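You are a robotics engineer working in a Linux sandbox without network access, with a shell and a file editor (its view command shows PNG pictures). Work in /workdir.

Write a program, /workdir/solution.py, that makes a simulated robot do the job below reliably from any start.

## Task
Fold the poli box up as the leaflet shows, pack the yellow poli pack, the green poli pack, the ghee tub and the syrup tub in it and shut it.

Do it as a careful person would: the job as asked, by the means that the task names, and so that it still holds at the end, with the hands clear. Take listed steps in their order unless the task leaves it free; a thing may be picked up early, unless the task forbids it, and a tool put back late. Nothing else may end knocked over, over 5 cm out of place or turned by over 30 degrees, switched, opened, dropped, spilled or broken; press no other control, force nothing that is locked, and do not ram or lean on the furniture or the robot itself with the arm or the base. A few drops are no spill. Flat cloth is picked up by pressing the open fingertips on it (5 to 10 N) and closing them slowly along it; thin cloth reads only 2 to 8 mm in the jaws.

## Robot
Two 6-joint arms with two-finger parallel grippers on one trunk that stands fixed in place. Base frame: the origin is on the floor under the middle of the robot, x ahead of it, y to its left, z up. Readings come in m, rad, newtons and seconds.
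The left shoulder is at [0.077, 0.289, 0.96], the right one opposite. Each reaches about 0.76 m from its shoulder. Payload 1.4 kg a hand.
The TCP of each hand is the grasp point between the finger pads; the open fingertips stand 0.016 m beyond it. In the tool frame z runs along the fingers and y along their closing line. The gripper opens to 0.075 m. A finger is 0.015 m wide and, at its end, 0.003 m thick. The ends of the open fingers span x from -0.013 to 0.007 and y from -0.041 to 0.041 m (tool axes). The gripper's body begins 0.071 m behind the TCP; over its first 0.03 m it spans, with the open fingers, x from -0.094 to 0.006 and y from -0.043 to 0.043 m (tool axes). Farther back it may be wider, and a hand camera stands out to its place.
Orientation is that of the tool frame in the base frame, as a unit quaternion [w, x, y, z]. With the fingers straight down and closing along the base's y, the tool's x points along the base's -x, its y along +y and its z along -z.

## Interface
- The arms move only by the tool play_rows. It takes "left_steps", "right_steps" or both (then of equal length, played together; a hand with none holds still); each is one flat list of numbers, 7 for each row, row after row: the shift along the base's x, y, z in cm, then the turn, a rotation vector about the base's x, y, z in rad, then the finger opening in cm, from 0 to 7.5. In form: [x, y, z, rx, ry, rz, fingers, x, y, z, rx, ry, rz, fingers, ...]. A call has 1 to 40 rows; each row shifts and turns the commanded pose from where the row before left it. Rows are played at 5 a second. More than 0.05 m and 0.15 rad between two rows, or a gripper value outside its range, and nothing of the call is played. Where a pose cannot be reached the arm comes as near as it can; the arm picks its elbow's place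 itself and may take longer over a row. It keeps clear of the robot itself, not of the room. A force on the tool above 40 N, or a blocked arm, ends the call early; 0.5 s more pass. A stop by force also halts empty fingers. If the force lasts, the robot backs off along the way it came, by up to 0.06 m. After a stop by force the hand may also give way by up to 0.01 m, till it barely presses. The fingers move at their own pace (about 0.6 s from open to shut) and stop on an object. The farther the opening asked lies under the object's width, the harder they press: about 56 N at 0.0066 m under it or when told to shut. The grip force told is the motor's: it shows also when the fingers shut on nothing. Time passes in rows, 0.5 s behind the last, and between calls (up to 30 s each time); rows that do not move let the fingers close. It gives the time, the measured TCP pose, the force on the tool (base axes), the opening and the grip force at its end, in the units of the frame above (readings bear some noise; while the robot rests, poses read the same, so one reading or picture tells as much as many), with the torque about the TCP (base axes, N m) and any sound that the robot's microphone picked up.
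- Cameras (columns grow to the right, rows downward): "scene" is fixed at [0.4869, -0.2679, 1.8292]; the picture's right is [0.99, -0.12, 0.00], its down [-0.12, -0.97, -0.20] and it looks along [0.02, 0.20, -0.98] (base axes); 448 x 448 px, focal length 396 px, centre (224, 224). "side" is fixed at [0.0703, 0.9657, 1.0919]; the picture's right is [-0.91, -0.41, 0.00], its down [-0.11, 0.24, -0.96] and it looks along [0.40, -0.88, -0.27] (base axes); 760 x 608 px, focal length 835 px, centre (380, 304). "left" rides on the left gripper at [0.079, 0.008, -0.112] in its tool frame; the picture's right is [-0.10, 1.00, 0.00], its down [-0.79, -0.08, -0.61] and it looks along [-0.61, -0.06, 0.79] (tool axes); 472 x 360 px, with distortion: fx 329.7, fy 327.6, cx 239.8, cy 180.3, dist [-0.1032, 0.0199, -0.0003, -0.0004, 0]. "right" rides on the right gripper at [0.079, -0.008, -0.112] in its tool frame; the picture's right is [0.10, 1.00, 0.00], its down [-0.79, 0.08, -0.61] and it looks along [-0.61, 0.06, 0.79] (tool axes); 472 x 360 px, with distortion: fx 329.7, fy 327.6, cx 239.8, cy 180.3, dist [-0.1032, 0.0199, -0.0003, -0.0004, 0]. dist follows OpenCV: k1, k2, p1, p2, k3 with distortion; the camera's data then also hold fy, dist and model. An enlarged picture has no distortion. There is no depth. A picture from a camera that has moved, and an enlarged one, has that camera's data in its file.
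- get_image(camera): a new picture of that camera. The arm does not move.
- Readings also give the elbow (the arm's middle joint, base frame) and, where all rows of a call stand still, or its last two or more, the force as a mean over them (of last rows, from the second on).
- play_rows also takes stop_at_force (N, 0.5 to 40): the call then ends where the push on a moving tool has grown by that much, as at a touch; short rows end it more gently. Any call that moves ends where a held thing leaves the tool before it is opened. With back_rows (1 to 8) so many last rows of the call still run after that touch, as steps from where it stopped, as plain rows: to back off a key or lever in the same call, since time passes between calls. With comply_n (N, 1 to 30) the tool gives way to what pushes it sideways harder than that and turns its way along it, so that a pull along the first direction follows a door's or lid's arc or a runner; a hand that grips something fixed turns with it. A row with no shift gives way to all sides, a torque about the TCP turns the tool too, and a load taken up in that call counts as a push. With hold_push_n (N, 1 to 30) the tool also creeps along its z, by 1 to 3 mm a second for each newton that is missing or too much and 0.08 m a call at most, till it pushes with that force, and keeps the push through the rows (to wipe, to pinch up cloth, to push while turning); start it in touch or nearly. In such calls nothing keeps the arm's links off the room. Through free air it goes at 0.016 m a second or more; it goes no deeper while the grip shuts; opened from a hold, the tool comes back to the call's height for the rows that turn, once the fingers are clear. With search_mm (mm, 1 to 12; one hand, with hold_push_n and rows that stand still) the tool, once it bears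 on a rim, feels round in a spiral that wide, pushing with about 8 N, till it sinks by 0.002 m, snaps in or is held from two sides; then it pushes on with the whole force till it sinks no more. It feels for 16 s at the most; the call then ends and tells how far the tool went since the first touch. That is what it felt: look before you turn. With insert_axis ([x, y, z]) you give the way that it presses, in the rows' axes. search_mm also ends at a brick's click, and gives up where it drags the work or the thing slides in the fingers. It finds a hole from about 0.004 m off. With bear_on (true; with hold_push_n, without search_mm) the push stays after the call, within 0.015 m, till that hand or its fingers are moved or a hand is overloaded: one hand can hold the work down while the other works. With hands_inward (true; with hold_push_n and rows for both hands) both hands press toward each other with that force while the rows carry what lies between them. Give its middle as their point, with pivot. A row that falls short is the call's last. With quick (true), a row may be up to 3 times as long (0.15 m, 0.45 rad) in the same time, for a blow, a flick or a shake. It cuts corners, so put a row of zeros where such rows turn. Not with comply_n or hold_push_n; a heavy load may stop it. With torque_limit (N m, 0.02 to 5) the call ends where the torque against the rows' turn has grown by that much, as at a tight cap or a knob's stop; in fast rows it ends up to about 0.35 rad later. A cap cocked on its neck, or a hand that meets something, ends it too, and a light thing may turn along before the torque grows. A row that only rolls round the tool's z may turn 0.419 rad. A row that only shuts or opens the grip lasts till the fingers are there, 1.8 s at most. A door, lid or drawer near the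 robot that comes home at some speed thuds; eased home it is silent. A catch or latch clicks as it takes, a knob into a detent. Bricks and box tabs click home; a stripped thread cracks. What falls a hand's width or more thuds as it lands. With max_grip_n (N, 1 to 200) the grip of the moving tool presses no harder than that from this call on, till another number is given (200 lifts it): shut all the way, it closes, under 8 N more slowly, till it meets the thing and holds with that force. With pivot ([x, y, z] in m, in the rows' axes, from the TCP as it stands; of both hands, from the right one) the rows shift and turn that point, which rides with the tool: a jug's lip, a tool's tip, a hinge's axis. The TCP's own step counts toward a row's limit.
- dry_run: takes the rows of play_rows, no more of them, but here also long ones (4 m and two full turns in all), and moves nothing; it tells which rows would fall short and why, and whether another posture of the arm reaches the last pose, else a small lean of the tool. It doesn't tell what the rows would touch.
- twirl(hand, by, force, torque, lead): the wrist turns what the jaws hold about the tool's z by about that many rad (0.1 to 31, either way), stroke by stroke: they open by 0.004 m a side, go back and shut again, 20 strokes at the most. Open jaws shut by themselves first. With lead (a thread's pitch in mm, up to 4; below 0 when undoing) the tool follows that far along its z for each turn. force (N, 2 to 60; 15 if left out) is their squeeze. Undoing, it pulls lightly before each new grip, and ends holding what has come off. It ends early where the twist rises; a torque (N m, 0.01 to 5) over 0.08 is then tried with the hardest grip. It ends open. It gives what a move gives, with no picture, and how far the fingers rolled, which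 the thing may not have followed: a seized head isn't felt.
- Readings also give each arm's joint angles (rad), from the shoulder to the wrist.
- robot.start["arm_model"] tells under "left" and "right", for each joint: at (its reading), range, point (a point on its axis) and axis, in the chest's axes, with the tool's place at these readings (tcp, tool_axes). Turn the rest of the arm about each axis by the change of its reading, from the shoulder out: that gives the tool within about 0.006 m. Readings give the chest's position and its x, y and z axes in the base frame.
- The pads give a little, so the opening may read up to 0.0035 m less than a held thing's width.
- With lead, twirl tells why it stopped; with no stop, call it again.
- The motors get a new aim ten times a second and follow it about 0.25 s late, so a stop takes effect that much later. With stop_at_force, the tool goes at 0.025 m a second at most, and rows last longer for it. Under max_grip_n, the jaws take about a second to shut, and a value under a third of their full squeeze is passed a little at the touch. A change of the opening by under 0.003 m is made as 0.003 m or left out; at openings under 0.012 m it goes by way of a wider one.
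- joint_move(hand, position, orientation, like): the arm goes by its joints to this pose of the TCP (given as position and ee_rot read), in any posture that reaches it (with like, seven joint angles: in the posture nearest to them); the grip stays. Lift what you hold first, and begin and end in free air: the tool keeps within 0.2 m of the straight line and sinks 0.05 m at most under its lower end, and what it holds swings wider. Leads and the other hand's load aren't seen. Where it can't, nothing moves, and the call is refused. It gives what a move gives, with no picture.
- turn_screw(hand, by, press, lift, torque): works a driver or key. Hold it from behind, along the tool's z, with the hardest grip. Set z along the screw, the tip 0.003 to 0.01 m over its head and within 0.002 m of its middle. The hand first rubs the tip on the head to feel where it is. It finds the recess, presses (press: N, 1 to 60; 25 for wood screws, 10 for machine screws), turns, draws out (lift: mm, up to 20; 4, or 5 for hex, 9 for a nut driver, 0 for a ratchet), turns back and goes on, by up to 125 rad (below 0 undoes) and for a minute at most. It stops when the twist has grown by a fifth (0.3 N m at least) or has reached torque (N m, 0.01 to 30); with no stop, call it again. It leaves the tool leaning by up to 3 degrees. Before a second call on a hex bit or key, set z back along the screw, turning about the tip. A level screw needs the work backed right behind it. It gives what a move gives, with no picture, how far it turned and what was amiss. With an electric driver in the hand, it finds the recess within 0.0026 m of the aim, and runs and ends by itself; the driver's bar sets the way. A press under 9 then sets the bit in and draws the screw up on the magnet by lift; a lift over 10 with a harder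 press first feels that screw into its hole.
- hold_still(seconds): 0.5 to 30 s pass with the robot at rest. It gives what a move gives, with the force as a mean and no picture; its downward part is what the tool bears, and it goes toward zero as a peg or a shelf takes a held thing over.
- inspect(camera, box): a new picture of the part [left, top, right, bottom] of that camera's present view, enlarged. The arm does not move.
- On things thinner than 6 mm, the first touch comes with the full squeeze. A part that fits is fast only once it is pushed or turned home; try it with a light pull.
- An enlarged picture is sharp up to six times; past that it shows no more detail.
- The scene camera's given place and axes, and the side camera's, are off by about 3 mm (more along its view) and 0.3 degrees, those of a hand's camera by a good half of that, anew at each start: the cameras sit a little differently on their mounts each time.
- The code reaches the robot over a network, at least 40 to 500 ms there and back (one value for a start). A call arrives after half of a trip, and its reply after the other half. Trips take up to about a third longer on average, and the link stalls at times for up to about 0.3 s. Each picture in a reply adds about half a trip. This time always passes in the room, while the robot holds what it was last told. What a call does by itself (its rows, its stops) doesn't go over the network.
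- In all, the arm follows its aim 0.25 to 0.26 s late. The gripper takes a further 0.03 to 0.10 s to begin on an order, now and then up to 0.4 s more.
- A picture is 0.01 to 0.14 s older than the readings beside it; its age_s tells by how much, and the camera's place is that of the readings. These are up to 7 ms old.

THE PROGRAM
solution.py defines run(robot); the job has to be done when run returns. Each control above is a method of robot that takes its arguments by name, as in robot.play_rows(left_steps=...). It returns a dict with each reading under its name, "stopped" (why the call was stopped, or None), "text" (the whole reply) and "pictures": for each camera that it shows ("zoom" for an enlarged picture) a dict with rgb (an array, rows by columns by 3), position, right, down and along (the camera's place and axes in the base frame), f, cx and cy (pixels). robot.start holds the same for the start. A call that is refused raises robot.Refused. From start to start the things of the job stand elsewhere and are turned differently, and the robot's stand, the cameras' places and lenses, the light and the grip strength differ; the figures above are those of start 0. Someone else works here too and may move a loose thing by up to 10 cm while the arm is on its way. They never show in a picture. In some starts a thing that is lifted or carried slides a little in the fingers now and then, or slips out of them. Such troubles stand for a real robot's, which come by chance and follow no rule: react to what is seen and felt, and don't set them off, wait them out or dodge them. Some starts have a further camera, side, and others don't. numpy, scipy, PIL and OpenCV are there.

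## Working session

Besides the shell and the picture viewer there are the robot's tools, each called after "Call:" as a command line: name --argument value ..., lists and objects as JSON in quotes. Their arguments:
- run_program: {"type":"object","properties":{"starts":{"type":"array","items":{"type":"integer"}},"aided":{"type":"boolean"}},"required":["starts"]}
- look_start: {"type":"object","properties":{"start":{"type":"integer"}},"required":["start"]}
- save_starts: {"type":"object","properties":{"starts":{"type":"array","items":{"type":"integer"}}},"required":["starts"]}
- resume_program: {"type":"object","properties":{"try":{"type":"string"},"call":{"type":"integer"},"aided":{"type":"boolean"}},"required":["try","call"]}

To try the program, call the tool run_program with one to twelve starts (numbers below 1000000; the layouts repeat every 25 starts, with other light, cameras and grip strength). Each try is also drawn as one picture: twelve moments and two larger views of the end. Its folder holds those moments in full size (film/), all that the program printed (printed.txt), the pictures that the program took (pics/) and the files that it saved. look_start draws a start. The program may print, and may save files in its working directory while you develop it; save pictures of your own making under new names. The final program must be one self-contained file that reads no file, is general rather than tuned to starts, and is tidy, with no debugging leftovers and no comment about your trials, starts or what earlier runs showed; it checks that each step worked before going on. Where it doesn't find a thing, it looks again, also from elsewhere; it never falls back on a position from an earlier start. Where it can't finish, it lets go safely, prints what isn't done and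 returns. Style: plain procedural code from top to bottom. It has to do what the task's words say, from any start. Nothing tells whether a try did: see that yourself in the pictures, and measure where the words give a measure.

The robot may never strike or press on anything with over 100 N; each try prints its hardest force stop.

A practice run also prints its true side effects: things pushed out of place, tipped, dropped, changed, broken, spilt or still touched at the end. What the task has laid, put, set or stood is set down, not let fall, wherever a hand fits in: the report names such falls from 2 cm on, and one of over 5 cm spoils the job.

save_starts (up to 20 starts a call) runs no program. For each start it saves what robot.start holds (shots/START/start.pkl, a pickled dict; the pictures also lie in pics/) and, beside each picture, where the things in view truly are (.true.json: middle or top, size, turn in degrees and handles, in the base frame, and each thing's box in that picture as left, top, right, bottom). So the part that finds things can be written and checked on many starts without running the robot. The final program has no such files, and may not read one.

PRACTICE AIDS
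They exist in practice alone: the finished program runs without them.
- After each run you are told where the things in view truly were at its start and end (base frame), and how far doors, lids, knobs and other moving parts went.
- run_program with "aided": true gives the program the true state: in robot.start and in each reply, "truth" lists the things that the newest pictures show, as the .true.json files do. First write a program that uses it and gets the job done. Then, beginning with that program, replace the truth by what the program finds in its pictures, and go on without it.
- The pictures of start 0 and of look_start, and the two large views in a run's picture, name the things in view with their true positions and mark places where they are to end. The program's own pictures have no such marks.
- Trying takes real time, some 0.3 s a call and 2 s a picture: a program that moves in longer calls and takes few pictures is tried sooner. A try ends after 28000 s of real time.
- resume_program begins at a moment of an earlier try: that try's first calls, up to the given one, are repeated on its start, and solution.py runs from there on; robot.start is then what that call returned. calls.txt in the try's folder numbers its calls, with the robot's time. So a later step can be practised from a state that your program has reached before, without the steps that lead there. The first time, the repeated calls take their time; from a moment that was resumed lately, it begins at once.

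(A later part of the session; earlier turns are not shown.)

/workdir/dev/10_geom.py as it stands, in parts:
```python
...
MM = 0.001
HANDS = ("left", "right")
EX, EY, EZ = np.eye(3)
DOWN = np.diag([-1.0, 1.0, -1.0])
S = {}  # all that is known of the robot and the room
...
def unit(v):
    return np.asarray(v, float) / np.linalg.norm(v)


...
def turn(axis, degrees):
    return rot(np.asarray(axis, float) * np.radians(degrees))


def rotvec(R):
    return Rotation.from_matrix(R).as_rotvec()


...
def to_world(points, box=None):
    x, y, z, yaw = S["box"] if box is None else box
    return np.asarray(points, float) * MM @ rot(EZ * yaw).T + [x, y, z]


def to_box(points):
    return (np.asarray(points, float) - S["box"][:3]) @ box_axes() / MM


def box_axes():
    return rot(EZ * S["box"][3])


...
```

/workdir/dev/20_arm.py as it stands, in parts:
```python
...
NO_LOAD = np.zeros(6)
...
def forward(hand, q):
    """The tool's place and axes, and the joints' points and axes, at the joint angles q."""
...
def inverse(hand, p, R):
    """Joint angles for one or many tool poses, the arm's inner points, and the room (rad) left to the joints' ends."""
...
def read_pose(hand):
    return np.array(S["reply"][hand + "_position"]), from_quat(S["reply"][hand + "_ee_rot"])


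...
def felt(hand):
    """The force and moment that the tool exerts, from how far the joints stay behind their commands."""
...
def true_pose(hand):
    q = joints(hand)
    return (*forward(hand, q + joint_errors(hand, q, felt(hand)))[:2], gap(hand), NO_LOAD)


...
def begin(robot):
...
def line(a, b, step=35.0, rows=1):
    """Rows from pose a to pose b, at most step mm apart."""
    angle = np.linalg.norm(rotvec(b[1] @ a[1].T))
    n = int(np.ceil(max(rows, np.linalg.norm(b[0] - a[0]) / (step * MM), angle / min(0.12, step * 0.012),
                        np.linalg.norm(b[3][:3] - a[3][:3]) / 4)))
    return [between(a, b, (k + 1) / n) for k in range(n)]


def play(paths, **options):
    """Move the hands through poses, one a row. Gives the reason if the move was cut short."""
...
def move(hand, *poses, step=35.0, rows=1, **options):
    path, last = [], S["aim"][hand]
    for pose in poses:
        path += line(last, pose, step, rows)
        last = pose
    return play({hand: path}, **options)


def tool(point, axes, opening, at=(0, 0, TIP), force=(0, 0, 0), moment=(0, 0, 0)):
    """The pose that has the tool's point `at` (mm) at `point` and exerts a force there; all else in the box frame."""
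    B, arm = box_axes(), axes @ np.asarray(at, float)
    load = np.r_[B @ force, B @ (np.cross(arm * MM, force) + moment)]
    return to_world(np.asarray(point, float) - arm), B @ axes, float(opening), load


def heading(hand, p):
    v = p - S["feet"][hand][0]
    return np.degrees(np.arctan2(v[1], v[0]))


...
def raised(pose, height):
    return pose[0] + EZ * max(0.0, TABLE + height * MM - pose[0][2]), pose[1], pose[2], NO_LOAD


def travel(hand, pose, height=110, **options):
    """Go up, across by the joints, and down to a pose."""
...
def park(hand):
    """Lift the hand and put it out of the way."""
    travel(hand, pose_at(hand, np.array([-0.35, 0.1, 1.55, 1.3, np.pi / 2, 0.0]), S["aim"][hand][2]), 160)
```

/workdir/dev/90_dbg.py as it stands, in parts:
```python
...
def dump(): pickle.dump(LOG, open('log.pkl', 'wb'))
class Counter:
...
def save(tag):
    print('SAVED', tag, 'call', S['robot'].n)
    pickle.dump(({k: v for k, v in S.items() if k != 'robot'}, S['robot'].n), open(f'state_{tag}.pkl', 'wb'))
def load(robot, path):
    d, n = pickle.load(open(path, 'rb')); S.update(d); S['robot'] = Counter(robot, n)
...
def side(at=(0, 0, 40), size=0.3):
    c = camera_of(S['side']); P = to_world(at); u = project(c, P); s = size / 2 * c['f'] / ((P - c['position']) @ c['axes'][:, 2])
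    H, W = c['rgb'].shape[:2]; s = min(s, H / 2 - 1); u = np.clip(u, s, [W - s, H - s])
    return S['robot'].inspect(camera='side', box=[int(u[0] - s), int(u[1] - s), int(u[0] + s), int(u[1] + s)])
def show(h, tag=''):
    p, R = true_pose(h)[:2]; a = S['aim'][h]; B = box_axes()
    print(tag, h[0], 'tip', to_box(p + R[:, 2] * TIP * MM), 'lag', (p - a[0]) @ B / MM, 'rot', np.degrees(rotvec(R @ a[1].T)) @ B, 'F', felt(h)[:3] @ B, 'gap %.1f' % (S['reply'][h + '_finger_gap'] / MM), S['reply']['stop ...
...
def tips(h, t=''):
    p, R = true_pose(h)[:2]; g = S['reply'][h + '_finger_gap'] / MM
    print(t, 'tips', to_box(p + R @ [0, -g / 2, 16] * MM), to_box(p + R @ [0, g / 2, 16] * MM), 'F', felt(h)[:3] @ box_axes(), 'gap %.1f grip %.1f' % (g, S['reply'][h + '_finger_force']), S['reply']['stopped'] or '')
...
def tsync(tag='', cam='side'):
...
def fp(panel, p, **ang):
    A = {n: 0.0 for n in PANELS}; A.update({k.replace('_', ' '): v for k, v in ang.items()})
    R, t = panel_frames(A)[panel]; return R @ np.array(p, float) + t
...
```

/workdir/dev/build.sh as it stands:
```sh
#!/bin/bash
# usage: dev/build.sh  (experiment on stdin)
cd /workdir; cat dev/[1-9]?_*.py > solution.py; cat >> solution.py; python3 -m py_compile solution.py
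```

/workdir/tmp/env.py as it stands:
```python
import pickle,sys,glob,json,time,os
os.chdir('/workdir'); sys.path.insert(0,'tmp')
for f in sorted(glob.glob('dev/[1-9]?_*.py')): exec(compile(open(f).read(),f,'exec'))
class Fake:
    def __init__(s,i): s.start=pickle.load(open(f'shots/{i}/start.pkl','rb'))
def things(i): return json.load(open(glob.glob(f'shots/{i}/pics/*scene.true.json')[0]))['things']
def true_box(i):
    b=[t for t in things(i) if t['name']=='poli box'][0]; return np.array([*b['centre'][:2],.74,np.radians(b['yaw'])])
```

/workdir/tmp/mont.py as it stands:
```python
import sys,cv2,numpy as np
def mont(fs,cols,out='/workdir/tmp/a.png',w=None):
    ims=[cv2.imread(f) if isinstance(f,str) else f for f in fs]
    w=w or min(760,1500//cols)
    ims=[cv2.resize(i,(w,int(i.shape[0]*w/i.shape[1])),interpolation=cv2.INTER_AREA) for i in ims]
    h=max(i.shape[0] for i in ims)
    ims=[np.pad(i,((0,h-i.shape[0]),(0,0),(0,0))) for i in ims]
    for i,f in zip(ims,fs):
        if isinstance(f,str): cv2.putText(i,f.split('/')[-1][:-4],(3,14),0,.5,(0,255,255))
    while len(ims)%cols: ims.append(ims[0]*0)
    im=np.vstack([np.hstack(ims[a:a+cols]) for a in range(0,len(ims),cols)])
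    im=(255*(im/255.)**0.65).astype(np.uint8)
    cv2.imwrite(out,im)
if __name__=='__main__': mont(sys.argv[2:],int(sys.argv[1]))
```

```bash
cd /workdir
cat > /tmp/e.py <<'EOF'
def run(robot):
    load(robot,'/workdir/runs/020_start0/state_cal.pkl')
    h='left'; tsync(); Y=20
    A=turn(EY,-30)@DOWN
    H=lambda z,f=(0,0,0): tool((-45,Y,z+3.5),A,0,force=f)
    def W(a,N,T=0,lean=0,r=48.1,dz=0,down=0,g=75):
        B=turn(EY,-lean)@turn(EZ,-90)@DOWN; M=turn(EY,-a)
        return tool(fp('right side',(91.5+r,Y,dz),right_side=a),B,g,(0,g/2,16),M@np.array([-N,0,T])-EZ*down)
    def both(*ws,step=4,rows=2):
        L=[];R=[]; a=S['aim'][h]; b=S['aim']['right']
        for w in ws:
            f=w[3][:3]@box_axes(); hp=H(3,(-f[0]*.7,0,-14)); l=line(a,w,step,rows); L+=l; R+=line(b,hp,100,len(l))[:len(l)]; a=w; b=R[-1]
        return play({h:L,'right':R})
    def torque(tag,at):
        r=tsync(tag); a=r.get('right side',0); p,R=true_pose(h)[:2]; tip=to_box(p+R@np.array(at)*MM); F=felt(h)[:3]@box_axes()
        d=tip-[91.5,0,1.5]; print('   tip',tip,'F',F,'torque %.2f'%((d[0]*F[2]-d[2]*F[0])*MM),'N %.1f'%(-F@turn(EY,-a)@EX)); return a
    travel('right',H(12)); move('right',H(3),H(3,(0,0,-14)),step=4); show('right')
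    N,lean=12,-3
    travel(h,W(0,0,0,lean,56,10),60)
    both(W(0,0,0,lean,56),W(0,0,0,lean,55,0,4),W(0,2,0,lean,48,0,4),W(0,N,0,lean,48,0,4)); tips(h,'push')
    both(W(0,N,0,lean),W(6,N,3,lean),W(13,N,6,lean),W(22,N,6.5,lean),W(32,N,7.5,lean),step=10,rows=1); a=torque(32,(0,37.5,16))
    if a<15: return
    both(W(40,N,8,lean),W(50,N,8.5,lean),step=10,rows=1); a=torque(50,(0,37.5,16))
    both(W(40,4,4,lean),W(25,0,0,0,56),W(20,0,0,0,62)); r=tsync('rest'); a0=r['right side']; save('s')
    def P(a,T,out=0):
        B=turn(EY,8)@turn(EZ,-90)@DOWN; M=turn(EY,-a)
        c=fp('right side',(139.6,Y,0),right_side=a); s=np.clip((a-50)/40,0,1)
        tip=(1-s)*(c+[out,0,-8])+s*fp('right side',(131.6,Y,0),right_side=a)
        return tool(tip,B,0,(0,-3,16),M@np.array([-T*.6*(1-s),0,T]))
    p=P(a0,0,12); move(h,(S['aim'][h][0],S['aim'][h][1],75.,NO_LOAD),raised(S['aim'][h],70),raised(p,70),p)
    both(P(a0,0),P(35,5),P(50,7),step=5,rows=1); torque(50,(0,-3,16))
    for a,T in ((70,8),(90,9),(110,10),(130,11),(150,12),(168,13)):
        if both(P(a-10,T),P(a,T),step=5,rows=1): break
        torque(a,(0,-3,16))
    dump()
EOF
dev/build.sh < /tmp/e.py
```

```text
(no output)
```

Call:
resume_program --try "020_start0" --call 30 --aided true

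```text
start 0: the program ran to its end; ended at 122 s after 7 calls; force stops 0; side effects: poli box is still touched; picture: runs/029_start0/film.png
truly, at the start (base frame, m): poli box middle [0.373, 0.09, 0.741], turned 49.0 degrees; poli pack middle [0.678, -0.099, 0.757], turned -55.0 degrees; poli box inside top [0.372, 0.091, 0.743], turned 49.0 degrees; poli pack middle [0.612, -0.145, 0.757], turned -55.0 degrees; ghee tub middle [0.516, -0.156, 0.759], turned -55.0 degrees; syrup tub middle [0.568, -0.23, 0.759], turned -55.0 degrees; poli box back wall middle [0.282, 0.17, 0.741], turned to -0.0 degrees (shut 90.0, open 0.0); poli box left side middle [0.297, 0.003, 0.741], turned to 0.0 degrees (shut 90.0, open 0.0); poli box left back ear middle [0.207, 0.082, 0.741], turned to 0.0 degrees (shut 90.0, open 0.0); poli box right side middle [0.449, 0.178, 0.741], turned to 0.0 degrees (shut 90.0, open 0.0); poli box right back ear middle [0.358, 0.256, 0.741], turned to 0.0 degrees (shut 90.0, open 0.0); poli box front wall middle [0.464, 0.011, 0.741], turned to -0.0 degrees (shut 90.0, open 0.0); poli box left front ear middle [0.39, -0.077, 0.741], turned to -0.0 degrees (shut 90.0, open 0.0); poli box lid middle [0.195, 0.245, 0.741], turned to 0.0 degrees (shut 90.0, open 0.0); poli box wall top middle [0.485, -0.007, 0.741], turned to -0.0 degrees (shut 90.0, open 0.0); poli box left lid wing middle [0.123, 0.168, 0.741], turned to 0.0 degrees (shut 90.0, open 0.0)
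truly, at the end (base frame, m): poli box middle [0.37, 0.087, 0.741], turned 49.0 degrees; poli pack middle [0.678, -0.099, 0.757], turned -55.0 degrees; poli box inside top [0.368, 0.089, 0.743], turned 49.0 degrees; poli pack middle [0.612, -0.145, 0.757], turned -55.0 degrees; ghee tub middle [0.516, -0.156, 0.759], turned -55.0 degrees; syrup tub middle [0.568, -0.23, 0.759], turned -55.0 degrees; poli box right side middle [0.446, 0.174, 0.743], turned to 4.4 degrees (shut 90.0, open 0.0); poli box left side middle [0.294, 0.0, 0.742], turned to 0.7 degrees (shut 90.0, open 0.0); poli box back wall middle [0.279, 0.167, 0.741], turned to 0.0 degrees (shut 90.0, open 0.0); poli box right back ear middle [0.355, 0.253, 0.743], turned to 0.0 degrees (shut 90.0, open 0.0); poli box left back ear middle [0.203, 0.08, 0.742], turned to 0.3 degrees (shut 90.0, open 0.0); poli box front wall middle [0.461, 0.008, 0.742], turned to 0.1 degrees (shut 90.0, open 0.0); poli box right front ear middle [0.538, 0.094, 0.743], turned to -0.0 degrees (shut 90.0, open 0.0); poli box left front ear middle [0.386, -0.08, 0.742], turned to 0.1 degrees (shut 90.0, open 0.0); poli box wall top middle [0.481, -0.01, 0.742], turned to -0.0 degrees (shut 90.0, open 0.0); poli box inner wall middle [0.502, -0.028, 0.742], turned to -0.0 degrees (shut 90.0, open 0.0)
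truly, parts that move: poli box back wall turns from 90 (shut) to 0 (open) degrees: -0 at the start, -0 to 0.1 on the way, 0 at the end; poli box left side turns from 90 (shut) to 0 (open) degrees: 0 at the start, 0 to 0.7 on the way, 0.7 at the end; poli box left back ear turns from 90 (shut) to 0 (open) degrees: 0 at the start, 0 to 0.3 on the way, 0.3 at the end; poli box right side turns from 90 (shut) to 0 (open) degrees: 0 at the start, 0 to 4.4 on the way, 4.4 at the end; poli box right back ear turns from 90 (shut) to 0 (open) degrees: 0 at the start, 0 to 0 on the way, 0 at the end; poli box front wall turns from 90 (shut) to 0 (open) degrees: -0 at the start, -0 to 0.1 on the way, 0.1 at the end; poli box left front ear turns from 90 (shut) to 0 (open) degrees: -0 at the start, -0 to 0.1 on the way, 0.1 at the end; poli box lid turns from 90 (shut) to 0 (open) degrees: 0 at the start, 0 to 0 on the way, -0 at the end
 #31  
 r tip [-45.3  23.3   7.3] lag [-0.2  3.2  0.8] rot [0.4 0.2 0. ] F [ -1.2  -1.2 -14.5] gap 0.0  
push tips [63.6 16.2  6.1] [138.5  16.2   1.6] F [-12.7   2.1  -4.7] gap 75.1 grip 0.6 
32 #37 RS=4 LS=1 ('moved', [-3.0, -3.0, 0.0], 'tilt', 0)
   tip [91.1 22.4 21.2] F [-7.4  3.7 -0.3] torque 0.15 N 7.4
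```

```bash
cd /workdir
python3 - <<'EOF'
s=open('/tmp/e.py').read()
s=s.replace("load(robot,'/workdir/runs/020_start0/state_cal.pkl')","load(robot,'/workdir/runs/028_start0/state_s.pkl')")
a=s.index("    travel('right',H(12))"); b=s.index("    both(W(40,N,8")
s=s[:a]+"""    N,lean=10,-15
    move(h,W(0,0,0,lean,58,20),W(0,0,0,lean,58,4),step=10)
    both(W(0,0,0,lean,56),W(0,0,0,lean,55,0,4),W(0,2,0,lean,48,0,4),W(0,N,0,lean,48,0,4)); tips(h,'push')
    W0=W; W=lambda a,N,T=0,lean=0,r=48.1,dz=0,down=0: W0(a-3,N,T,lean,r,dz,down)
    both(W(3,N,0,lean),W(9,N,3,lean),W(16,N,6,lean),W(24,N,6.5,lean),W(32,N,7.5,lean),step=10,rows=1); a=torque(32,(0,37.5,16))
    if a<15: return
"""+s[b:]
s=s.replace("(-45,Y","(-35,Y")
open('/tmp/e.py','w').write(s)
EOF
dev/build.sh < /tmp/e.py
```

```text
(no output)
```

Call:
resume_program --try "028_start0" --call 40 --aided true

```text
start 0: the program ran to its end; ended at 161 s after 24 calls; force stops 0; side effects: poli box is still touched; picture: runs/030_start0/film.png
truly, at the start (base frame, m): poli box middle [0.373, 0.09, 0.741], turned 49.0 degrees; poli pack middle [0.678, -0.099, 0.757], turned -55.0 degrees; poli box inside top [0.372, 0.091, 0.743], turned 49.0 degrees; poli pack middle [0.612, -0.145, 0.757], turned -55.0 degrees; ghee tub middle [0.516, -0.156, 0.759], turned -55.0 degrees; syrup tub middle [0.568, -0.23, 0.759], turned -55.0 degrees; poli box back wall middle [0.282, 0.17, 0.741], turned to -0.0 degrees (shut 90.0, open 0.0); poli box left side middle [0.297, 0.003, 0.741], turned to 0.0 degrees (shut 90.0, open 0.0); poli box left back ear middle [0.207, 0.082, 0.741], turned to 0.0 degrees (shut 90.0, open 0.0); poli box right side middle [0.449, 0.178, 0.741], turned to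 0.0 degrees (shut 90.0, open 0.0); poli box right back ear middle [0.358, 0.256, 0.741], turned to 0.0 degrees (shut 90.0, open 0.0); poli box front wall middle [0.464, 0.011, 0.741], turned to -0.0 degrees (shut 90.0, open 0.0); poli box left front ear middle [0.39, -0.077, 0.741], turned to -0.0 degrees (shut 90.0, open 0.0); poli box lid middle [0.195, 0.245, 0.741], turned to 0.0 degrees (shut 90.0, open 0.0); poli box wall top middle [0.485, -0.007, 0.741], turned to -0.0 degrees (shut 90.0, open 0.0); poli box left lid wing middle [0.123, 0.168, 0.741], turned to 0.0 degrees (shut 90.0, open 0.0)
truly, at the end (base frame, m): poli box middle [0.378, 0.097, 0.741], turned 49.0 degrees; poli pack middle [0.678, -0.099, 0.757], turned -55.0 degrees; poli box inside top [0.377, 0.098, 0.743], turned 49.0 degrees; poli pack middle [0.612, -0.145, 0.757], turned -55.0 degrees; ghee tub middle [0.516, -0.156, 0.759], turned -55.0 degrees; syrup tub middle [0.568, -0.23, 0.759], turned -55.0 degrees; poli box left side middle [0.302, 0.009, 0.742], turned to 0.1 degrees (shut 90.0, open 0.0); poli box right side middle [0.444, 0.173, 0.764], turned to 66.4 degrees (shut 90.0, open 0.0); poli box back wall middle [0.287, 0.176, 0.741], turned to 0.1 degrees (shut 90.0, open 0.0); poli box right back ear middle [0.353, 0.252, 0.763], turned to 0.0 degrees (shut 90.0, open 0.0); poli box left back ear middle [0.211, 0.088, 0.742], turned to 0.1 degrees (shut 90.0, open 0.0); poli box front wall middle [0.469, 0.018, 0.742], turned to 0.0 degrees (shut 90.0, open 0.0); poli box left front ear middle [0.395, -0.071, 0.742], turned to -0.0 degrees (shut 90.0, open 0.0); poli box right front ear middle [0.537, 0.093, 0.764], turned to -0.0 degrees (shut 90.0, open 0.0); poli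 box wall top middle [0.49, 0.0, 0.742], turned to -0.0 degrees (shut 90.0, open 0.0); poli box inner wall middle [0.51, -0.018, 0.742], turned to -0.0 degrees (shut 90.0, open 0.0)
truly, parts that move: poli box back wall turns from 90 (shut) to 0 (open) degrees: -0 at the start, -0 to 0.1 on the way, 0.1 at the end; poli box left side turns from 90 (shut) to 0 (open) degrees: 0 at the start, 0 to 0.1 on the way, 0.1 at the end; poli box left back ear turns from 90 (shut) to 0 (open) degrees: 0 at the start, 0 to 0.1 on the way, 0.1 at the end; poli box right side turns from 90 (shut) to 0 (open) degrees: 0 at the start, 0 to 126 on the way, 66.4 at the end; poli box right back ear turns from 90 (shut) to 0 (open) degrees: 0 at the start, 0 to 0 on the way, 0 at the end; poli box front wall turns from 90 (shut) to 0 (open) degrees: -0 at the start, -0 to -0 on the way, 0 at the end; poli box left front ear turns from 90 (shut) to 0 (open) degrees: -0 at the start, -0 to -0 on the way, -0 at the end; poli box lid turns from 90 (shut) to 0 (open) degrees: 0 at the start, 0 to 0 on the way, 0 at the end
 #41 RS=3 
push tips [66.4 15.5 20.9] [138.9  15.6   1.2] F [-10.3   1.2  -4.4] gap 75.1 grip 0.1 
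32 #45 RS=35 
   tip [131.   15.9  25.6] F [-12.5   2.2   0.8] torque 0.33 N 9.8
50 #47 RS=103 
   tip [89.1 17.6 39.9] F [-7.3  3.9 -3.2] torque 0.29 N 1.4
rest #49 RS=53 
SAVED s call 49
50 #52 RS=89 
   tip [92.  21.3 37.2] F [-3.2  1.6 -1.2] torque 0.11 N 1.2
70 #54 RS=103 
   tip [83.1 20.3 37.6] F [-8.2  8.1  1.2] torque 0.29 N -3.0
90 #56 RS=126 
   tip [63.  22.2 41.9] F [-6.9  6.2  0.6] torque 0.26 N -4.5
110 #58 RS=66 ('moved', [3.0, 4.0, 0.0], 'tilt', 0)
   tip [17.3 31.1 40.2] F [ 0.1  0.9 -0.9] torque 0.06 N 0.8
130 #60 RS=66 ('moved', [2.0, 3.0, 0.0], 'tilt', 0)
   tip [12.8 30.6 25.1] F [-0.2  1.4 -1.1] torque 0.10 N 1.1
150 #62 RS=66 
   tip [19.8 30.9  5. ] F [ 0.4 -0.1 -1. ] torque 0.07 N 0.7
168 #64 RS=66 
   tip [21.2 30.7  4.5] F [-0.4  4.  -8. ] torque 0.57 N 7.5
```

```bash
cd /workdir
cat tmp/t_all.py; python3 - <<'EOF'
exec(open('/workdir/tmp/env.py').read())
for i in range(25):
    T=things(i); b=true_box(i); it=[t for t in T if t['name'] in('poli pack','ghee tub','syrup tub')]
    S['box']=b
    print(i,np.round(b[:2]*1000),round(np.degrees(b[3])),' | ',' '.join('%s(%d,%d)'%(t['name'][0],*to_box(t['centre'])[:2]) for t in it), 'flap', (to_world([0,367,0])[:2]*1000).round())
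EOF
```

```text
import pickle,json,time,sys,glob
sys.path.insert(0,'tmp'); from mont import mont
for f in ('10_geom','20_arm','30_see'): exec(open(f'dev/{f}.py').read())
PLAN=(-0.05,-0.7,0.005,210,300)
ims=[]
for i in range(25):
    s=pickle.load(open(f'shots/{i}/start.pkl','rb'))
    v=plan_view(camera_of(s['pictures']['scene']),.743).astype(np.uint8)[:,:,::-1].copy()
    T=json.load(open(glob.glob(f'shots/{i}/pics/*scene.true.json')[0]))['things']
    b=[t for t in T if t['name']=='poli box'][0]; box=[*b['centre'][:2],.74,np.radians(b['yaw'])]
    px=lambda P:np.round((np.array(P)[:,:2]-PLAN[:2])/PLAN[2]).astype(np.int32)[:,::-1].copy()
    for n,(_,_,_,o) in PANELS.items(): cv2.polylines(v,[px(to_world(np.c_[o,np.zeros(len(o))],box))],True,(0,0,160))
    cv2.polylines(v,[px([[-.06,-.42],[.18,-.42],[.18,.42],[-.06,.42]])],True,(0,255,0))
    for y in(-.3,.3): cv2.circle(v,tuple(px([[.06,y]])[0].tolist()),int(.53/PLAN[2]),(200,200,0))
    v=v[::-1,::-1].copy(); cv2.putText(v,f"{i} {b['yaw']:.0f}",(5,20),0,.6,(0,255,255),2)
    ims.append(v)
mont(ims,5,w=300)
0 [373.  90.] 49  |  p(57,-354) p(-20,-334) g(-91,-269) s(-113,-357) flap [ 96. 331.]
1 [407. 157.] 7  |  p(-119,-327) p(-40,-326) g(46,-370) s(44,-280) flap [362. 521.]
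2 [310. 237.] 46  |  p(12,-314) p(-65,-327) g(-157,-297) s(-141,-387) flap [ 46. 492.]
3 [401. 271.] 36  |  p(-90,-360) p(-11,-366) g(70,-416) s(76,-326) flap [185. 568.]
4 [493. 247.] 14  |  p(-240,-395) p(-223,-317) g(-160,-244) s(-248,-224) flap [404. 603.]
5 [313. 165.] 52  |  p(168,-348) p(89,-333) g(14,-274) s(-1,-363) flap [ 24. 391.]
6 [398. 191.] 31  |  p(174,-306) p(100,-335) g(5,-325) s(37,-408) flap [209. 506.]
7 [ 359. -152.] 3  |  p(-68,-361) p(12,-363) g(95,-409) s(97,-319) flap [340. 214.]
8 [ 391. -105.] -19  |  p(209,-192) p(230,-269) g(210,-364) s(296,-339) flap [510. 242.]
9 [430. 156.] 48  |  p(76,-336) p(-3,-341) g(-90,-301) s(-85,-390) flap [157. 402.]
10 [496. 251.] -8  |  p(-79,-298) p(-58,-375) g(-79,-469) s(7,-446) flap [547. 614.]
11 [332. 199.] 74  |  p(-97,-318) p(-167,-281) g(-222,-202) s(-263,-281) flap [-21. 300.]
12 [509. 206.] 9  |  p(-16,-358) p(-95,-347) g(-173,-290) s(-185,-379) flap [452. 568.]
13 [256. 180.] 57  |  p(116,-350) p(37,-345) g(-44,-296) s(-50,-385) flap [-52. 380.]
14 [289. 214.] 35  |  p(101,-308) p(22,-319) g(-67,-288) s(-54,-377) flap [ 78. 515.]
15 [413. 199.] 22  |  p(207,-295) p(134,-327) g(38,-319) s(73,-401) flap [276. 539.]
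16 [393. 189.] 34  |  p(110,-327) p(36,-358) g(-59,-350) s(-24,-433) flap [188. 493.]
17 [457. 105.] 74  |  p(-108,-323) p(-183,-298) g(-250,-228) s(-278,-315) flap [104. 206.]
18 [469. 196.] 4  |  p(60,-336) p(-17,-327) g(-98,-272) s(-107,-362) flap [443. 562.]
19 [383. 111.] 51  |  p(-58,-447) p(-44,-369) g(14,-293) s(-73,-277) flap [ 98. 342.]
20 [440. 202.] 14  |  p(-50,-324) p(-128,-303) g(-198,-238) s(-221,-325) flap [351. 558.]
21 [387.  96.] 49  |  p(-125,-361) p(-47,-348) g(45,-378) s(29,-289) flap [110. 337.]
22 [400. 181.] 36  |  p(104,-329) p(24,-334) g(-62,-294) s(-57,-383) flap [184. 478.]
23 [305. 173.] 67  |  p(-76,-437) p(-48,-361) g(21,-297) s(-62,-266) flap [-33. 316.]
24 [255. 182.] 34  |  p(175,-330) p(95,-339) g(5,-305) s(16,-394) flap [ 50. 486.]
```

```bash
cd /workdir; python3 tmp/t_all.py
```

```text
(no output)
```

View /workdir/tmp/a.png

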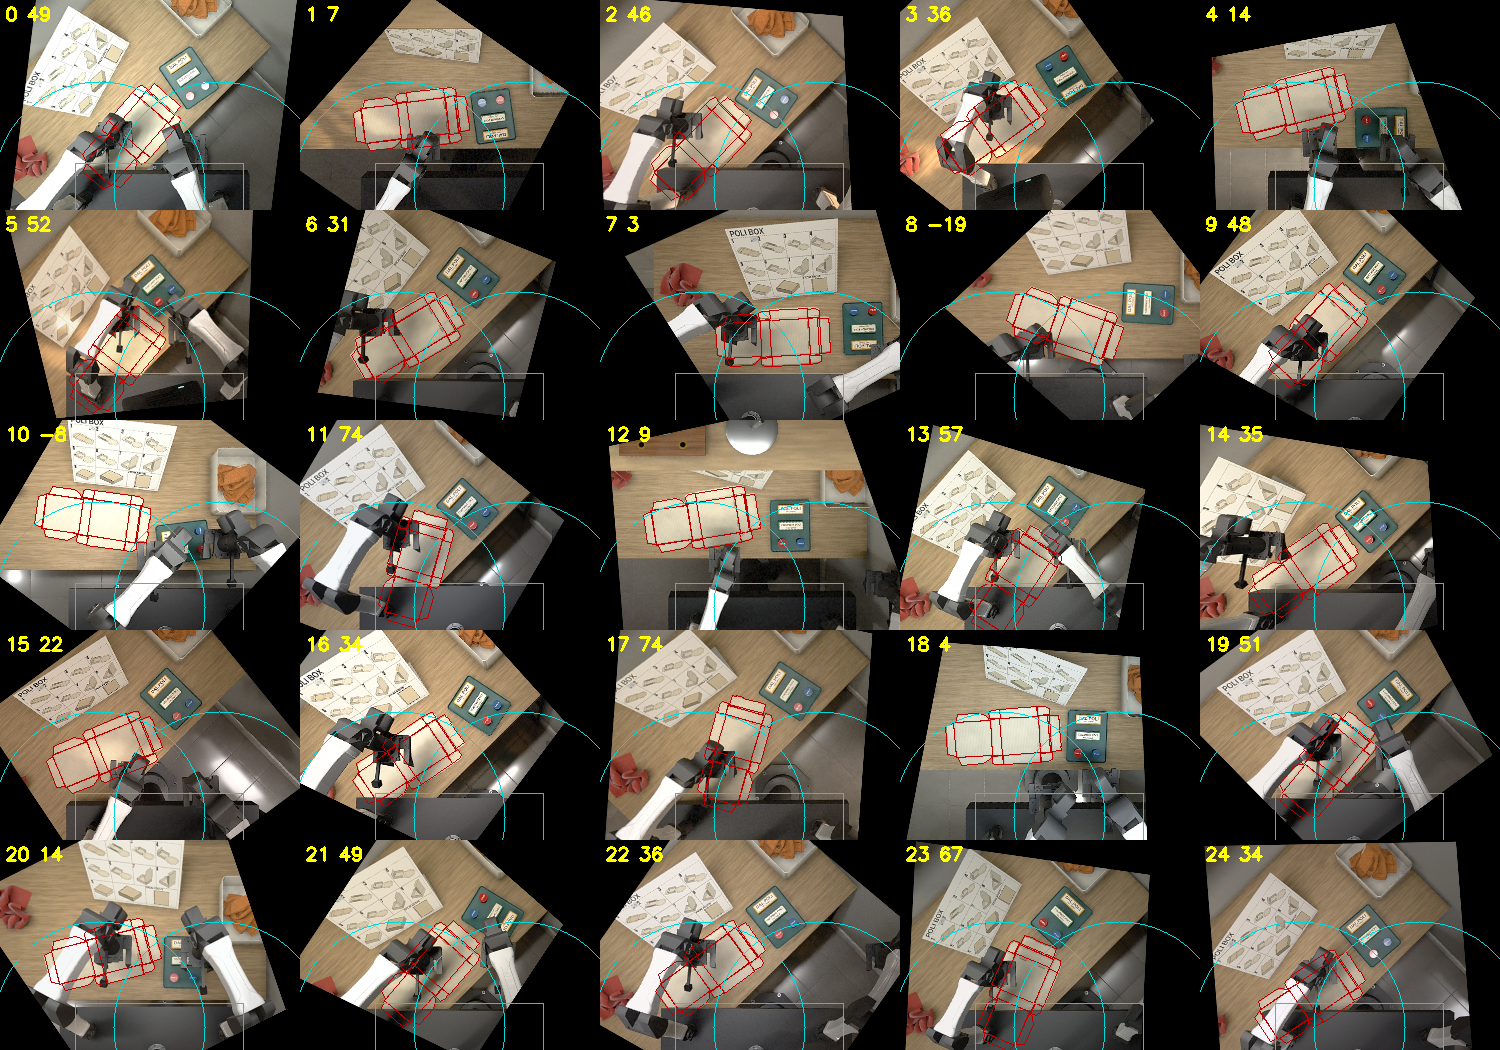

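```bash
cd /workdir; cat > /tmp/e.py <<'EOF'
def run(robot):
    begin(robot); rng=np.random.default_rng(1); out=[]
    for h in HANDS: park(h)
    def rp(h,tip):
        for _ in range(200):
            R=turn(EZ,heading(h,tip))@turn(EY,rng.uniform(-55,20))@turn(EX,rng.uniform(-30,30))@turn(EZ,rng.uniform(-115,115))@DOWN
            if inverse(h,tip,R)[2]>0.08: return R
    def rows(h,poses):
        p0,R0=S['sent'][h]; f=[]
        for p,R in poses: f+=[*((p-p0)*100),*rotvec(R@R0.T),7.5 if k%2 else 0]; p0,R0=p,R
        return [float(v) for v in f]
    def lead(h,p,R):
        q0=inverse(h,*S['sent'][h])[0]; q1=inverse(h,p,R)[0]
        return [forward(h,q0+(q1-q0)*s)[:2] for s in (.25,.5,.75,1)]
    k=0
    while k<330:
        h,o=HANDS if rng.random()<.5 else HANDS[::-1]
        if k<230:
            c=np.array([rng.uniform(.28,.5),rng.uniform(-.2,.2),rng.uniform(.76,.8)]); Ro=rp(o,c)
            a=np.radians(rng.uniform(10,170))*(1 if h=='left' else -1); d=np.array([np.cos(a),np.sin(a),0])
            e=c+[0,0,rng.uniform(-.02,.08)]; R=rp(h,e+d*.12)
            if Ro is None or R is None: continue
            P=[(e+d*s,R) for s in np.linspace(.28,0,36)]
            if min(inverse(h,*x)[2] for x in P)<.03: continue
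            paths={h:lead(h,*P[0])+P,o:lead(o,c,Ro)+[(c,Ro)]*36}
        else:
            c=np.array([.14,rng.uniform(-.15,.55)*(1 if h=='left' else -1),rng.uniform(.76,.95)]); R=rp(h,c+[.1,0,0])
            if R is None: continue
            P=[(c+EX*s,R) for s in np.linspace(.25,0,36)]
            if min(inverse(h,*x)[2] for x in P[:18])<.03: continue
            paths={h:lead(h,*P[0])+P}
        k+=1
        try: r=robot.dry_run(**{x+'_steps':rows(x,paths[x]) for x in paths})
        except robot.Refused as ex: print('refused',ex); continue
        out.append((h,paths,75 if k%2 else 0,r['text']))
    pickle.dump((out,{k:v for k,v in S.items() if k!='robot'}),open('dry.pkl','wb'))
    print(out[0][3]); print(out[-1][3])
EOF
dev/build.sh < /tmp/e.py
```

```text
(no output)
```

Call:
run_program --starts '[7]'

```text
start 7: the program ran to its end; ended at 95 s after 332 calls; force stops 0; side effects: none; picture: runs/031_start7/film.png
truly, at the start (base frame, m): poli box middle [0.359, -0.152, 0.741], turned 3.0 degrees; poli pack middle [0.31, -0.517, 0.757], turned 92.0 degrees; poli box inside top [0.359, -0.15, 0.743], turned 3.0 degrees; poli pack middle [0.39, -0.514, 0.757], turned 92.0 degrees; ghee tub middle [0.476, -0.556, 0.759], turned 92.0 degrees; syrup tub middle [0.473, -0.466, 0.759], turned 92.0 degrees; poli box left back ear middle [0.237, -0.038, 0.741], turned to 0.0 degrees (shut 90.0, open 0.0); poli box back wall middle [0.352, -0.031, 0.741], turned to -0.0 degrees (shut 90.0, open 0.0); poli box left lid wing middle [0.24, 0.081, 0.741], turned to 0.0 degrees (shut 90.0, open 0.0); poli box lid middle [0.346, 0.084, 0.741], turned to 0.0 degrees (shut 90.0, open 0.0); poli box left side middle [0.244, -0.158, 0.741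], turned to 0.0 degrees (shut 90.0, open 0.0); poli box right back ear middle [0.468, -0.025, 0.741], turned to 0.0 degrees (shut 90.0, open 0.0); poli box right lid wing middle [0.451, 0.093, 0.741], turned to 0.0 degrees (shut 90.0, open 0.0); poli box lid flap middle [0.34, 0.195, 0.741], turned to 0.0 degrees (shut 90.0, open 0.0); poli box right side middle [0.475, -0.145, 0.741], turned to 0.0 degrees (shut 90.0, open 0.0); poli box left front ear middle [0.251, -0.281, 0.741], turned to -0.0 degrees (shut 90.0, open 0.0)
truly, at the end (base frame, m): poli box middle [0.359, -0.152, 0.741], turned 3.0 degrees; poli pack middle [0.31, -0.517, 0.757], turned 92.0 degrees; poli box inside top [0.359, -0.15, 0.743], turned 3.0 degrees; poli pack middle [0.39, -0.514, 0.757], turned 92.0 degrees; ghee tub middle [0.476, -0.556, 0.759], turned 92.0 degrees; syrup tub middle [0.473, -0.466, 0.759], turned 92.0 degrees; poli box inner wall middle [0.369, -0.327, 0.741], turned to 0.0 degrees (shut 90.0, open 0.0); poli box wall top middle [0.367, -0.3, 0.741], turned to -0.0 degrees (shut 90.0, open 0.0); order tray middle [0.395, -0.514, 0.746], turned 92.0 degrees; poli box front wall middle [0.366, -0.273, 0.741], turned to -0.0 degrees (shut 90.0, open 0.0); poli box left front ear middle [0.251, -0.281, 0.741], turned to -0.0 degrees (shut 90.0, open 0.0); poli box right front ear middle [0.481, -0.268, 0.741], turned to -0.0 degrees (shut 90.0, open 0.0); poli box lid flap middle [0.34, 0.195, 0.741], turned to 0.0 degrees (shut 90.0, open 0.0); red napkin middle [0.593, 0.379, 0.755], its own corners [[0.56, 0.349, 0.741], [0.503, 0.409, 0.747], [0.562, 0.44, 0.743], [0.685, 0.283, 0.741]], 33% lying open; poli box left side middle [0.244, -0.158, 0.741], turned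 to 0.0 degrees (shut 90.0, open 0.0); poli box right side middle [0.475, -0.145, 0.741], turned to 0.0 degrees (shut 90.0, open 0.0)
truly, parts that move: poli box left back ear turns from 90 (shut) to 0 (open) degrees: 0 at the start, 0 to 0 on the way, 0 at the end; poli box back wall turns from 90 (shut) to 0 (open) degrees: -0 at the start, -0 to -0 on the way, -0 at the end; poli box left lid wing turns from 90 (shut) to 0 (open) degrees: 0 at the start, 0 to 0 on the way, 0 at the end; poli box lid turns from 90 (shut) to 0 (open) degrees: 0 at the start, 0 to 0 on the way, 0 at the end; poli box left side turns from 90 (shut) to 0 (open) degrees: 0 at the start, 0 to 0 on the way, 0 at the end; poli box right back ear turns from 90 (shut) to 0 (open) degrees: 0 at the start, 0 to 0 on the way, 0 at the end; poli box right lid wing turns from 90 (shut) to 0 (open) degrees: 0 at the start, 0 to 0 on the way, 0 at the end; poli box lid flap turns from 90 (shut) to 0 (open) degrees: 0 at the start, 0 to 0 on the way, 0 at the end
every row is in reach
left hand would fall short: row 26, 27, 28, 29, 30, 31, 32, 33, 34, 35, 36, 37, 38, 39, 40 (row 26: the arm would meet the robot's body; short by 0.004 m and 0.0 rad; no clear posture reaches the last pose from here)
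```

```bash
cd /workdir; python3 - <<'EOF'
exec(open('/workdir/tmp/env.py').read())
import re,collections
out,s=pickle.load(open('runs/031_start7/dry.pkl','rb'))
c=collections.Counter(re.sub(r'[\d.]+(, )?','',t[3]) for t in out)
for k,v in c.most_common(12): print(v,k)
print([t[3] for t in out if 'other arm' in t[3]][:3])
EOF
python3 - <<'EOF'
import sys; sys.path.insert(0,'/workdir/tmp')
import cv2,glob
print(glob.glob('/workdir/runs/030_start0/pics/*side*png')[:30], glob.glob('/workdir/runs/030_start0/film/*')[:20])
EOF
```

```text
73 every row is in reach
69 left hand would fall short: row  (row : the arm would meet the other arm; short by  m and  rad; another posture of the arm reaches the last pose)
58 right hand would fall short: row  (row : the arm would meet the other arm; short by  m and  rad; another posture of the arm reaches the last pose)
35 right hand would fall short: row  (row : the arm would meet the robot's body; short by  m and  rad; no clear posture reaches the last pose from here)
25 right hand would fall short: row  (row : the arm would meet the robot's body; short by  m and  rad; another posture of the arm reaches the last pose)
25 left hand would fall short: row  (row : the arm would meet the robot's body; short by  m and  rad; another posture of the arm reaches the last pose)
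17 left hand would fall short: row  (row : the arm would meet the robot's body; short by  m and  rad; no clear posture reaches the last pose from here)
5 right hand would fall short: row  (row : the arm would meet the robot's body; short by  m and  rad; no clear posture reaches the last pose from here; it does with the tool turned by [-] rad about the base axes)
3 left hand would fall short: row  (row : the arm would meet the robot's body; short by  m and  rad; another posture of the arm reaches the last pose)
right hand would fall short: row  (row : the arm would meet the other arm; short by  m and  rad; another posture of the arm reaches the last pose)
3 left hand would fall short: row  (row : the arm would meet the robot's body; short by  m and  rad; no clear posture reaches the last pose from here; it does with the tool turned by [] rad about the base axes)
3 left hand would fall short: row  (row : the arm would meet the robot's body; short by  m and  rad; no clear posture reaches the last pose from here; it does with the tool turned by [--] rad about the base axes)
2 left hand would fall short: row  (row : the arm would meet the robot's body; short by  m and  rad; another posture of the arm reaches the last pose)
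right hand would fall short: row  (row : the arm would meet the other arm; short by  m and  rad; no clear posture reaches the last pose from here; it does with the tool turned by [--] rad about the base axes)
['right hand would fall short: row 29, 30, 31, 32, 33, 34, 35, 36, 37, 38, 39, 40 (row 29: the arm would meet the other arm; short by 0.007 m and 0.0 rad; another posture of the arm reaches the last pose)', 'left hand would fall short: row 38, 39, 40 (row 38: the arm would meet the other arm; short by 0.004 m and 0.0 rad; another posture of the arm reaches the last pose)', 'right hand would fall short: row 22, 23, 24, 25, 26, 27, 28, 29, 30, 31, 32, 33, 34, 35, 36, 37, 38, 39, 40 (row 22: the arm would meet the other arm; short by 0.005 m and 0.0 rad; another posture of the arm reaches the last pose)']
[] ['/workdir/runs/030_start0/film/06_134s.png', '/workdir/runs/030_start0/film/05_125s.png', '/workdir/runs/030_start0/film/10_160s.png', '/workdir/runs/030_start0/film/04_117s.png', '/workdir/runs/030_start0/film/02_109s.png', '/workdir/runs/030_start0/film/01_103s.png', '/workdir/runs/030_start0/film/07_142s.png', '/workdir/runs/030_start0/film/11_161s.png', '/workdir/runs/030_start0/film/09_150s.png', '/workdir/runs/030_start0/film/00_95s.png', '/workdir/runs/030_start0/film/03_109s.png', '/workdir/runs/030_start0/film/08_150s.png']
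```

```bash
cd /workdir; ls runs/030_start0/pics | head -30; python3 tmp/mont.py 2 runs/030_start0/film/04_117s.png runs/030_start0/film/07_142s.png
```

```text
061_zoom.json
061_zoom.png
062_zoom.json
062_zoom.png
067_zoom.json
067_zoom.png
069_zoom.json
069_zoom.png
071_zoom.json
071_zoom.png
075_zoom.json
075_zoom.png
077_zoom.json
077_zoom.png
080_zoom.json
080_zoom.png
082_zoom.json
082_zoom.png
084_zoom.json
084_zoom.png
086_zoom.json
086_zoom.png
089_zoom.json
089_zoom.png
```

View /workdir/tmp/a.png

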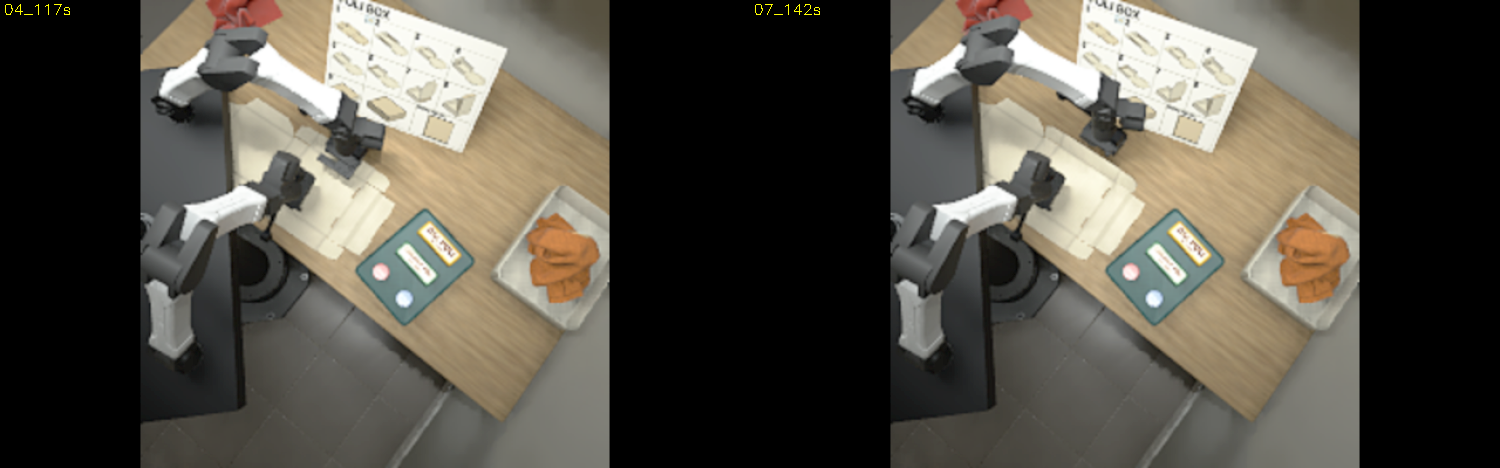

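```bash
cd /workdir; cat > tmp/fitcol.py <<'EOF'
exec(open('/workdir/tmp/env.py').read())
import re
from scipy.optimize import least_squares
out,s=pickle.load(open('runs/031_start7/dry.pkl','rb')); S.update(s)
AA=[];BB=[]
for h,paths,g,text in out:
    o=[x for x in HANDS if x!=h][0]
    m=re.findall(r'(\w+) hand would fall short.*?\(row (\d+): (.*?); short by ([\d.]+)',text)
    if any(x[0]!=h for x in m): continue
    if not m: pose=paths[h][-1]; kind='free'
    else:
        k=int(m[0][1])-1
        if k<6: continue
        d=unit(paths[h][k-1][0]-paths[h][k][0]); pose=(paths[h][k][0]+d*float(m[0][3]),paths[h][k][1])
        kind='arm' if 'other arm' in m[0][2] else 'body' if 'body' in m[0][2] else None
    if kind is None: continue
    P={h:pose}
    if o in paths: P[o]=paths[o][-1]
    rec={x:(P[x][0],P[x][1],inverse(x,*P[x])[1]) for x in P}
    if o in paths and kind!='body': AA.append((rec[h],rec[o],g,kind))
    if kind!='arm': BB.append((rec[h],g,kind))
print(len(AA),len(BB))
# tool spheres x,y,z,r
T0=np.array([[-2,0,2,14],[-14,0,-25,22],[-20,0,-55,28],[-62,0,-58,28],[-14,30,-85,25],[-14,-30,-85,25],[-74,30,-85,25],[-74,-30,-85,25],[-44,0,-120,38],[79,0,-112,30],[30,0,-115,15],[-44,0,-166,40]],float)
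def sph(rec,g,x):
    p,R,(sh,el,kn,wr)=rec; T=x[:48].reshape(-1,4)
    f=T[:4].copy(); f2=f.copy(); f[:,1]=g/2+np.abs(f[:,1]); f2[:,1]=-f[:,1]
    T=np.vstack([f,f2,T[4:]])
    C=[p+T[:,:3]*MM@R.T,[kn],[kn+(el-kn)*s for s in(.2,.4,.6,.8,1)]]
    return np.vstack(C),np.r_[T[:,3],x[48],[x[49]]*5]*MM
def caa(a,x):
    c1,r1=sph(a[0],a[2],x); c2,r2=sph(a[1],a[2],x)
    D=np.linalg.norm(c1[:,None]-c2,axis=2)-r1[:,None]-r2; return D.min()/MM,np.unravel_index(D.argmin(),D.shape)
def cbb(b,x):
    c,r=sph(b[0],b[1],x); lo=np.array([-.1,-x[52]*MM,x[53]*MM]); hi=np.array([x[50],x[52],x[51]])*MM
    D=np.linalg.norm(np.maximum(np.maximum(lo-c,c-hi),0),axis=1)-r; return D.min()/MM,D.argmin()
x0=np.r_[T0.ravel(),45,40,180,893,420,780]
def res(x):
    r=[(caa(a,x)[0] if a[3]=='arm' else min(0,caa(a,x)[0])) for a in AA]+[(cbb(b,x)[0] if b[2]=='body' else min(0,cbb(b,x)[0])) for b in BB]
    return np.r_[r,(x-x0)*np.r_[np.tile([.25,.25,.25,.25],12),.1,.1,.5,.5,.2,.05]]
for nm,x in (('start',x0),('fit',least_squares(res,x0,loss='soft_l1',f_scale=4,max_nfev=25).x)):
    r=res(x); ia=[i for i,a in enumerate(AA) if a[3]=='arm']; ib=[len(AA)+i for i,b in enumerate(BB) if b[2]=='body']
    print(nm,'arm',np.percentile(r[ia],[0,5,25,50,75,95,100]),'body',np.percentile(r[ib],[0,5,25,50,75,95,100]))
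print(x[:48].reshape(-1,4)); print(x[48:])
import collections
print(collections.Counter(int(i) for a in AA if a[3]=='arm' for i in caa(a,x)[1]),collections.Counter(int(cbb(b,x)[1]) for b in BB if b[2]=='body'))
print([(round(cbb(b,x)[0]),int(cbb(b,x)[1]),(b[0][0]*1000).round().tolist()) for b in BB if b[2]=='body' and abs(cbb(b,x)[0])>12])
EOF
python3 tmp/fitcol.py
```

```text
167 141
start arm [-41.  -37.5 -28.8 -14.8   3.8  39.6  73.2] body [-35.6 -30.  -23.  -14.5  -4.1  30.6  51.9]
fit arm [-40.3  -9.5  -1.8   0.3   5.2  16.3  53. ] body [-55.5 -13.   -7.3  -0.8   1.4  16.   48.2]
[[   0.6   56.5   28.6    0.6]
 [ -22.   -12.5  -12.7    2.3]
 [ -14.1  -23.7  -53.3    4.5]
 [ -83.6  -17.5  -45.8    7.1]
 [ -13.3   47.6  -74.4   10.7]
 [ -36.4  -65.  -107.1   13. ]
 [ -87.8   40.9 -101.3   11. ]
 [ -84.3  -33.2  -95.2   13. ]
 [ -23.    -3.5 -104.6   17.1]
 [ 107.3  -31.   -80.6    7.7]
 [  43.3    1.1 -120.6    7. ]
 [ -44.8    1.6 -208.2   61.5]]
[ 52.4  78.  168.2 895.9 429.3 748.8]
Counter({15: 48, 11: 32, 10: 27, 9: 23, 7: 20, 3: 16, 17: 16, 8: 15, 14: 13, 12: 12, 13: 10, 16: 5, 6: 4, 2: 4, 1: 2, 5: 2, 0: 2, 19: 1, 18: 1, 4: 1}) Counter({13: 22, 0: 9, 4: 9, 15: 6, 3: 4, 8: 4, 9: 3, 11: 2, 5: 2, 10: 2, 7: 2, 1: 1, 6: 1, 14: 1})
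[(18, 13, [258.0, -209.0, 908.0]), (-56, 15, [311.0, 70.0, 782.0]), (22, 13, [256.0, 250.0, 908.0]), (22, 13, [314.0, -287.0, 867.0]), (48, 13, [279.0, 358.0, 938.0]), (-13, 9, [271.0, 170.0, 785.0]), (12, 0, [157.0, -319.0, 883.0]), (-16, 15, [296.0, 136.0, 785.0]), (-15, 15, [293.0, -24.0, 824.0]), (-13, 9, [236.0, 35.0, 789.0]), (-13, 9, [244.0, 257.0, 773.0])]
```

```bash
cd /workdir; cat > /tmp/e.py <<'EOF'
def run(robot):
    begin(Counter(robot)); S['side']=robot.start['pictures']['side']; S['box']=np.array([.4,0,.74,0]); out=[]
    park('right')
    for roll,tilt in ((0,0),(90,0),(-65,-40),(60,-30)):
        p=np.array([.42,.12,.84]); R=turn(EZ,heading('left',p))@turn(EY,tilt)@turn(EZ,roll)@DOWN
        travel('left',(p,R,40.,NO_LOAD),100)
        r=side((-20,130,260),.44); out.append((r['pictures']['zoom'],read_pose('left')))
    pickle.dump((out,{k:v for k,v in S.items() if k!='robot'}),open('arm.pkl','wb'))
EOF
dev/build.sh < /tmp/e.py
```

```text
(no output)
```

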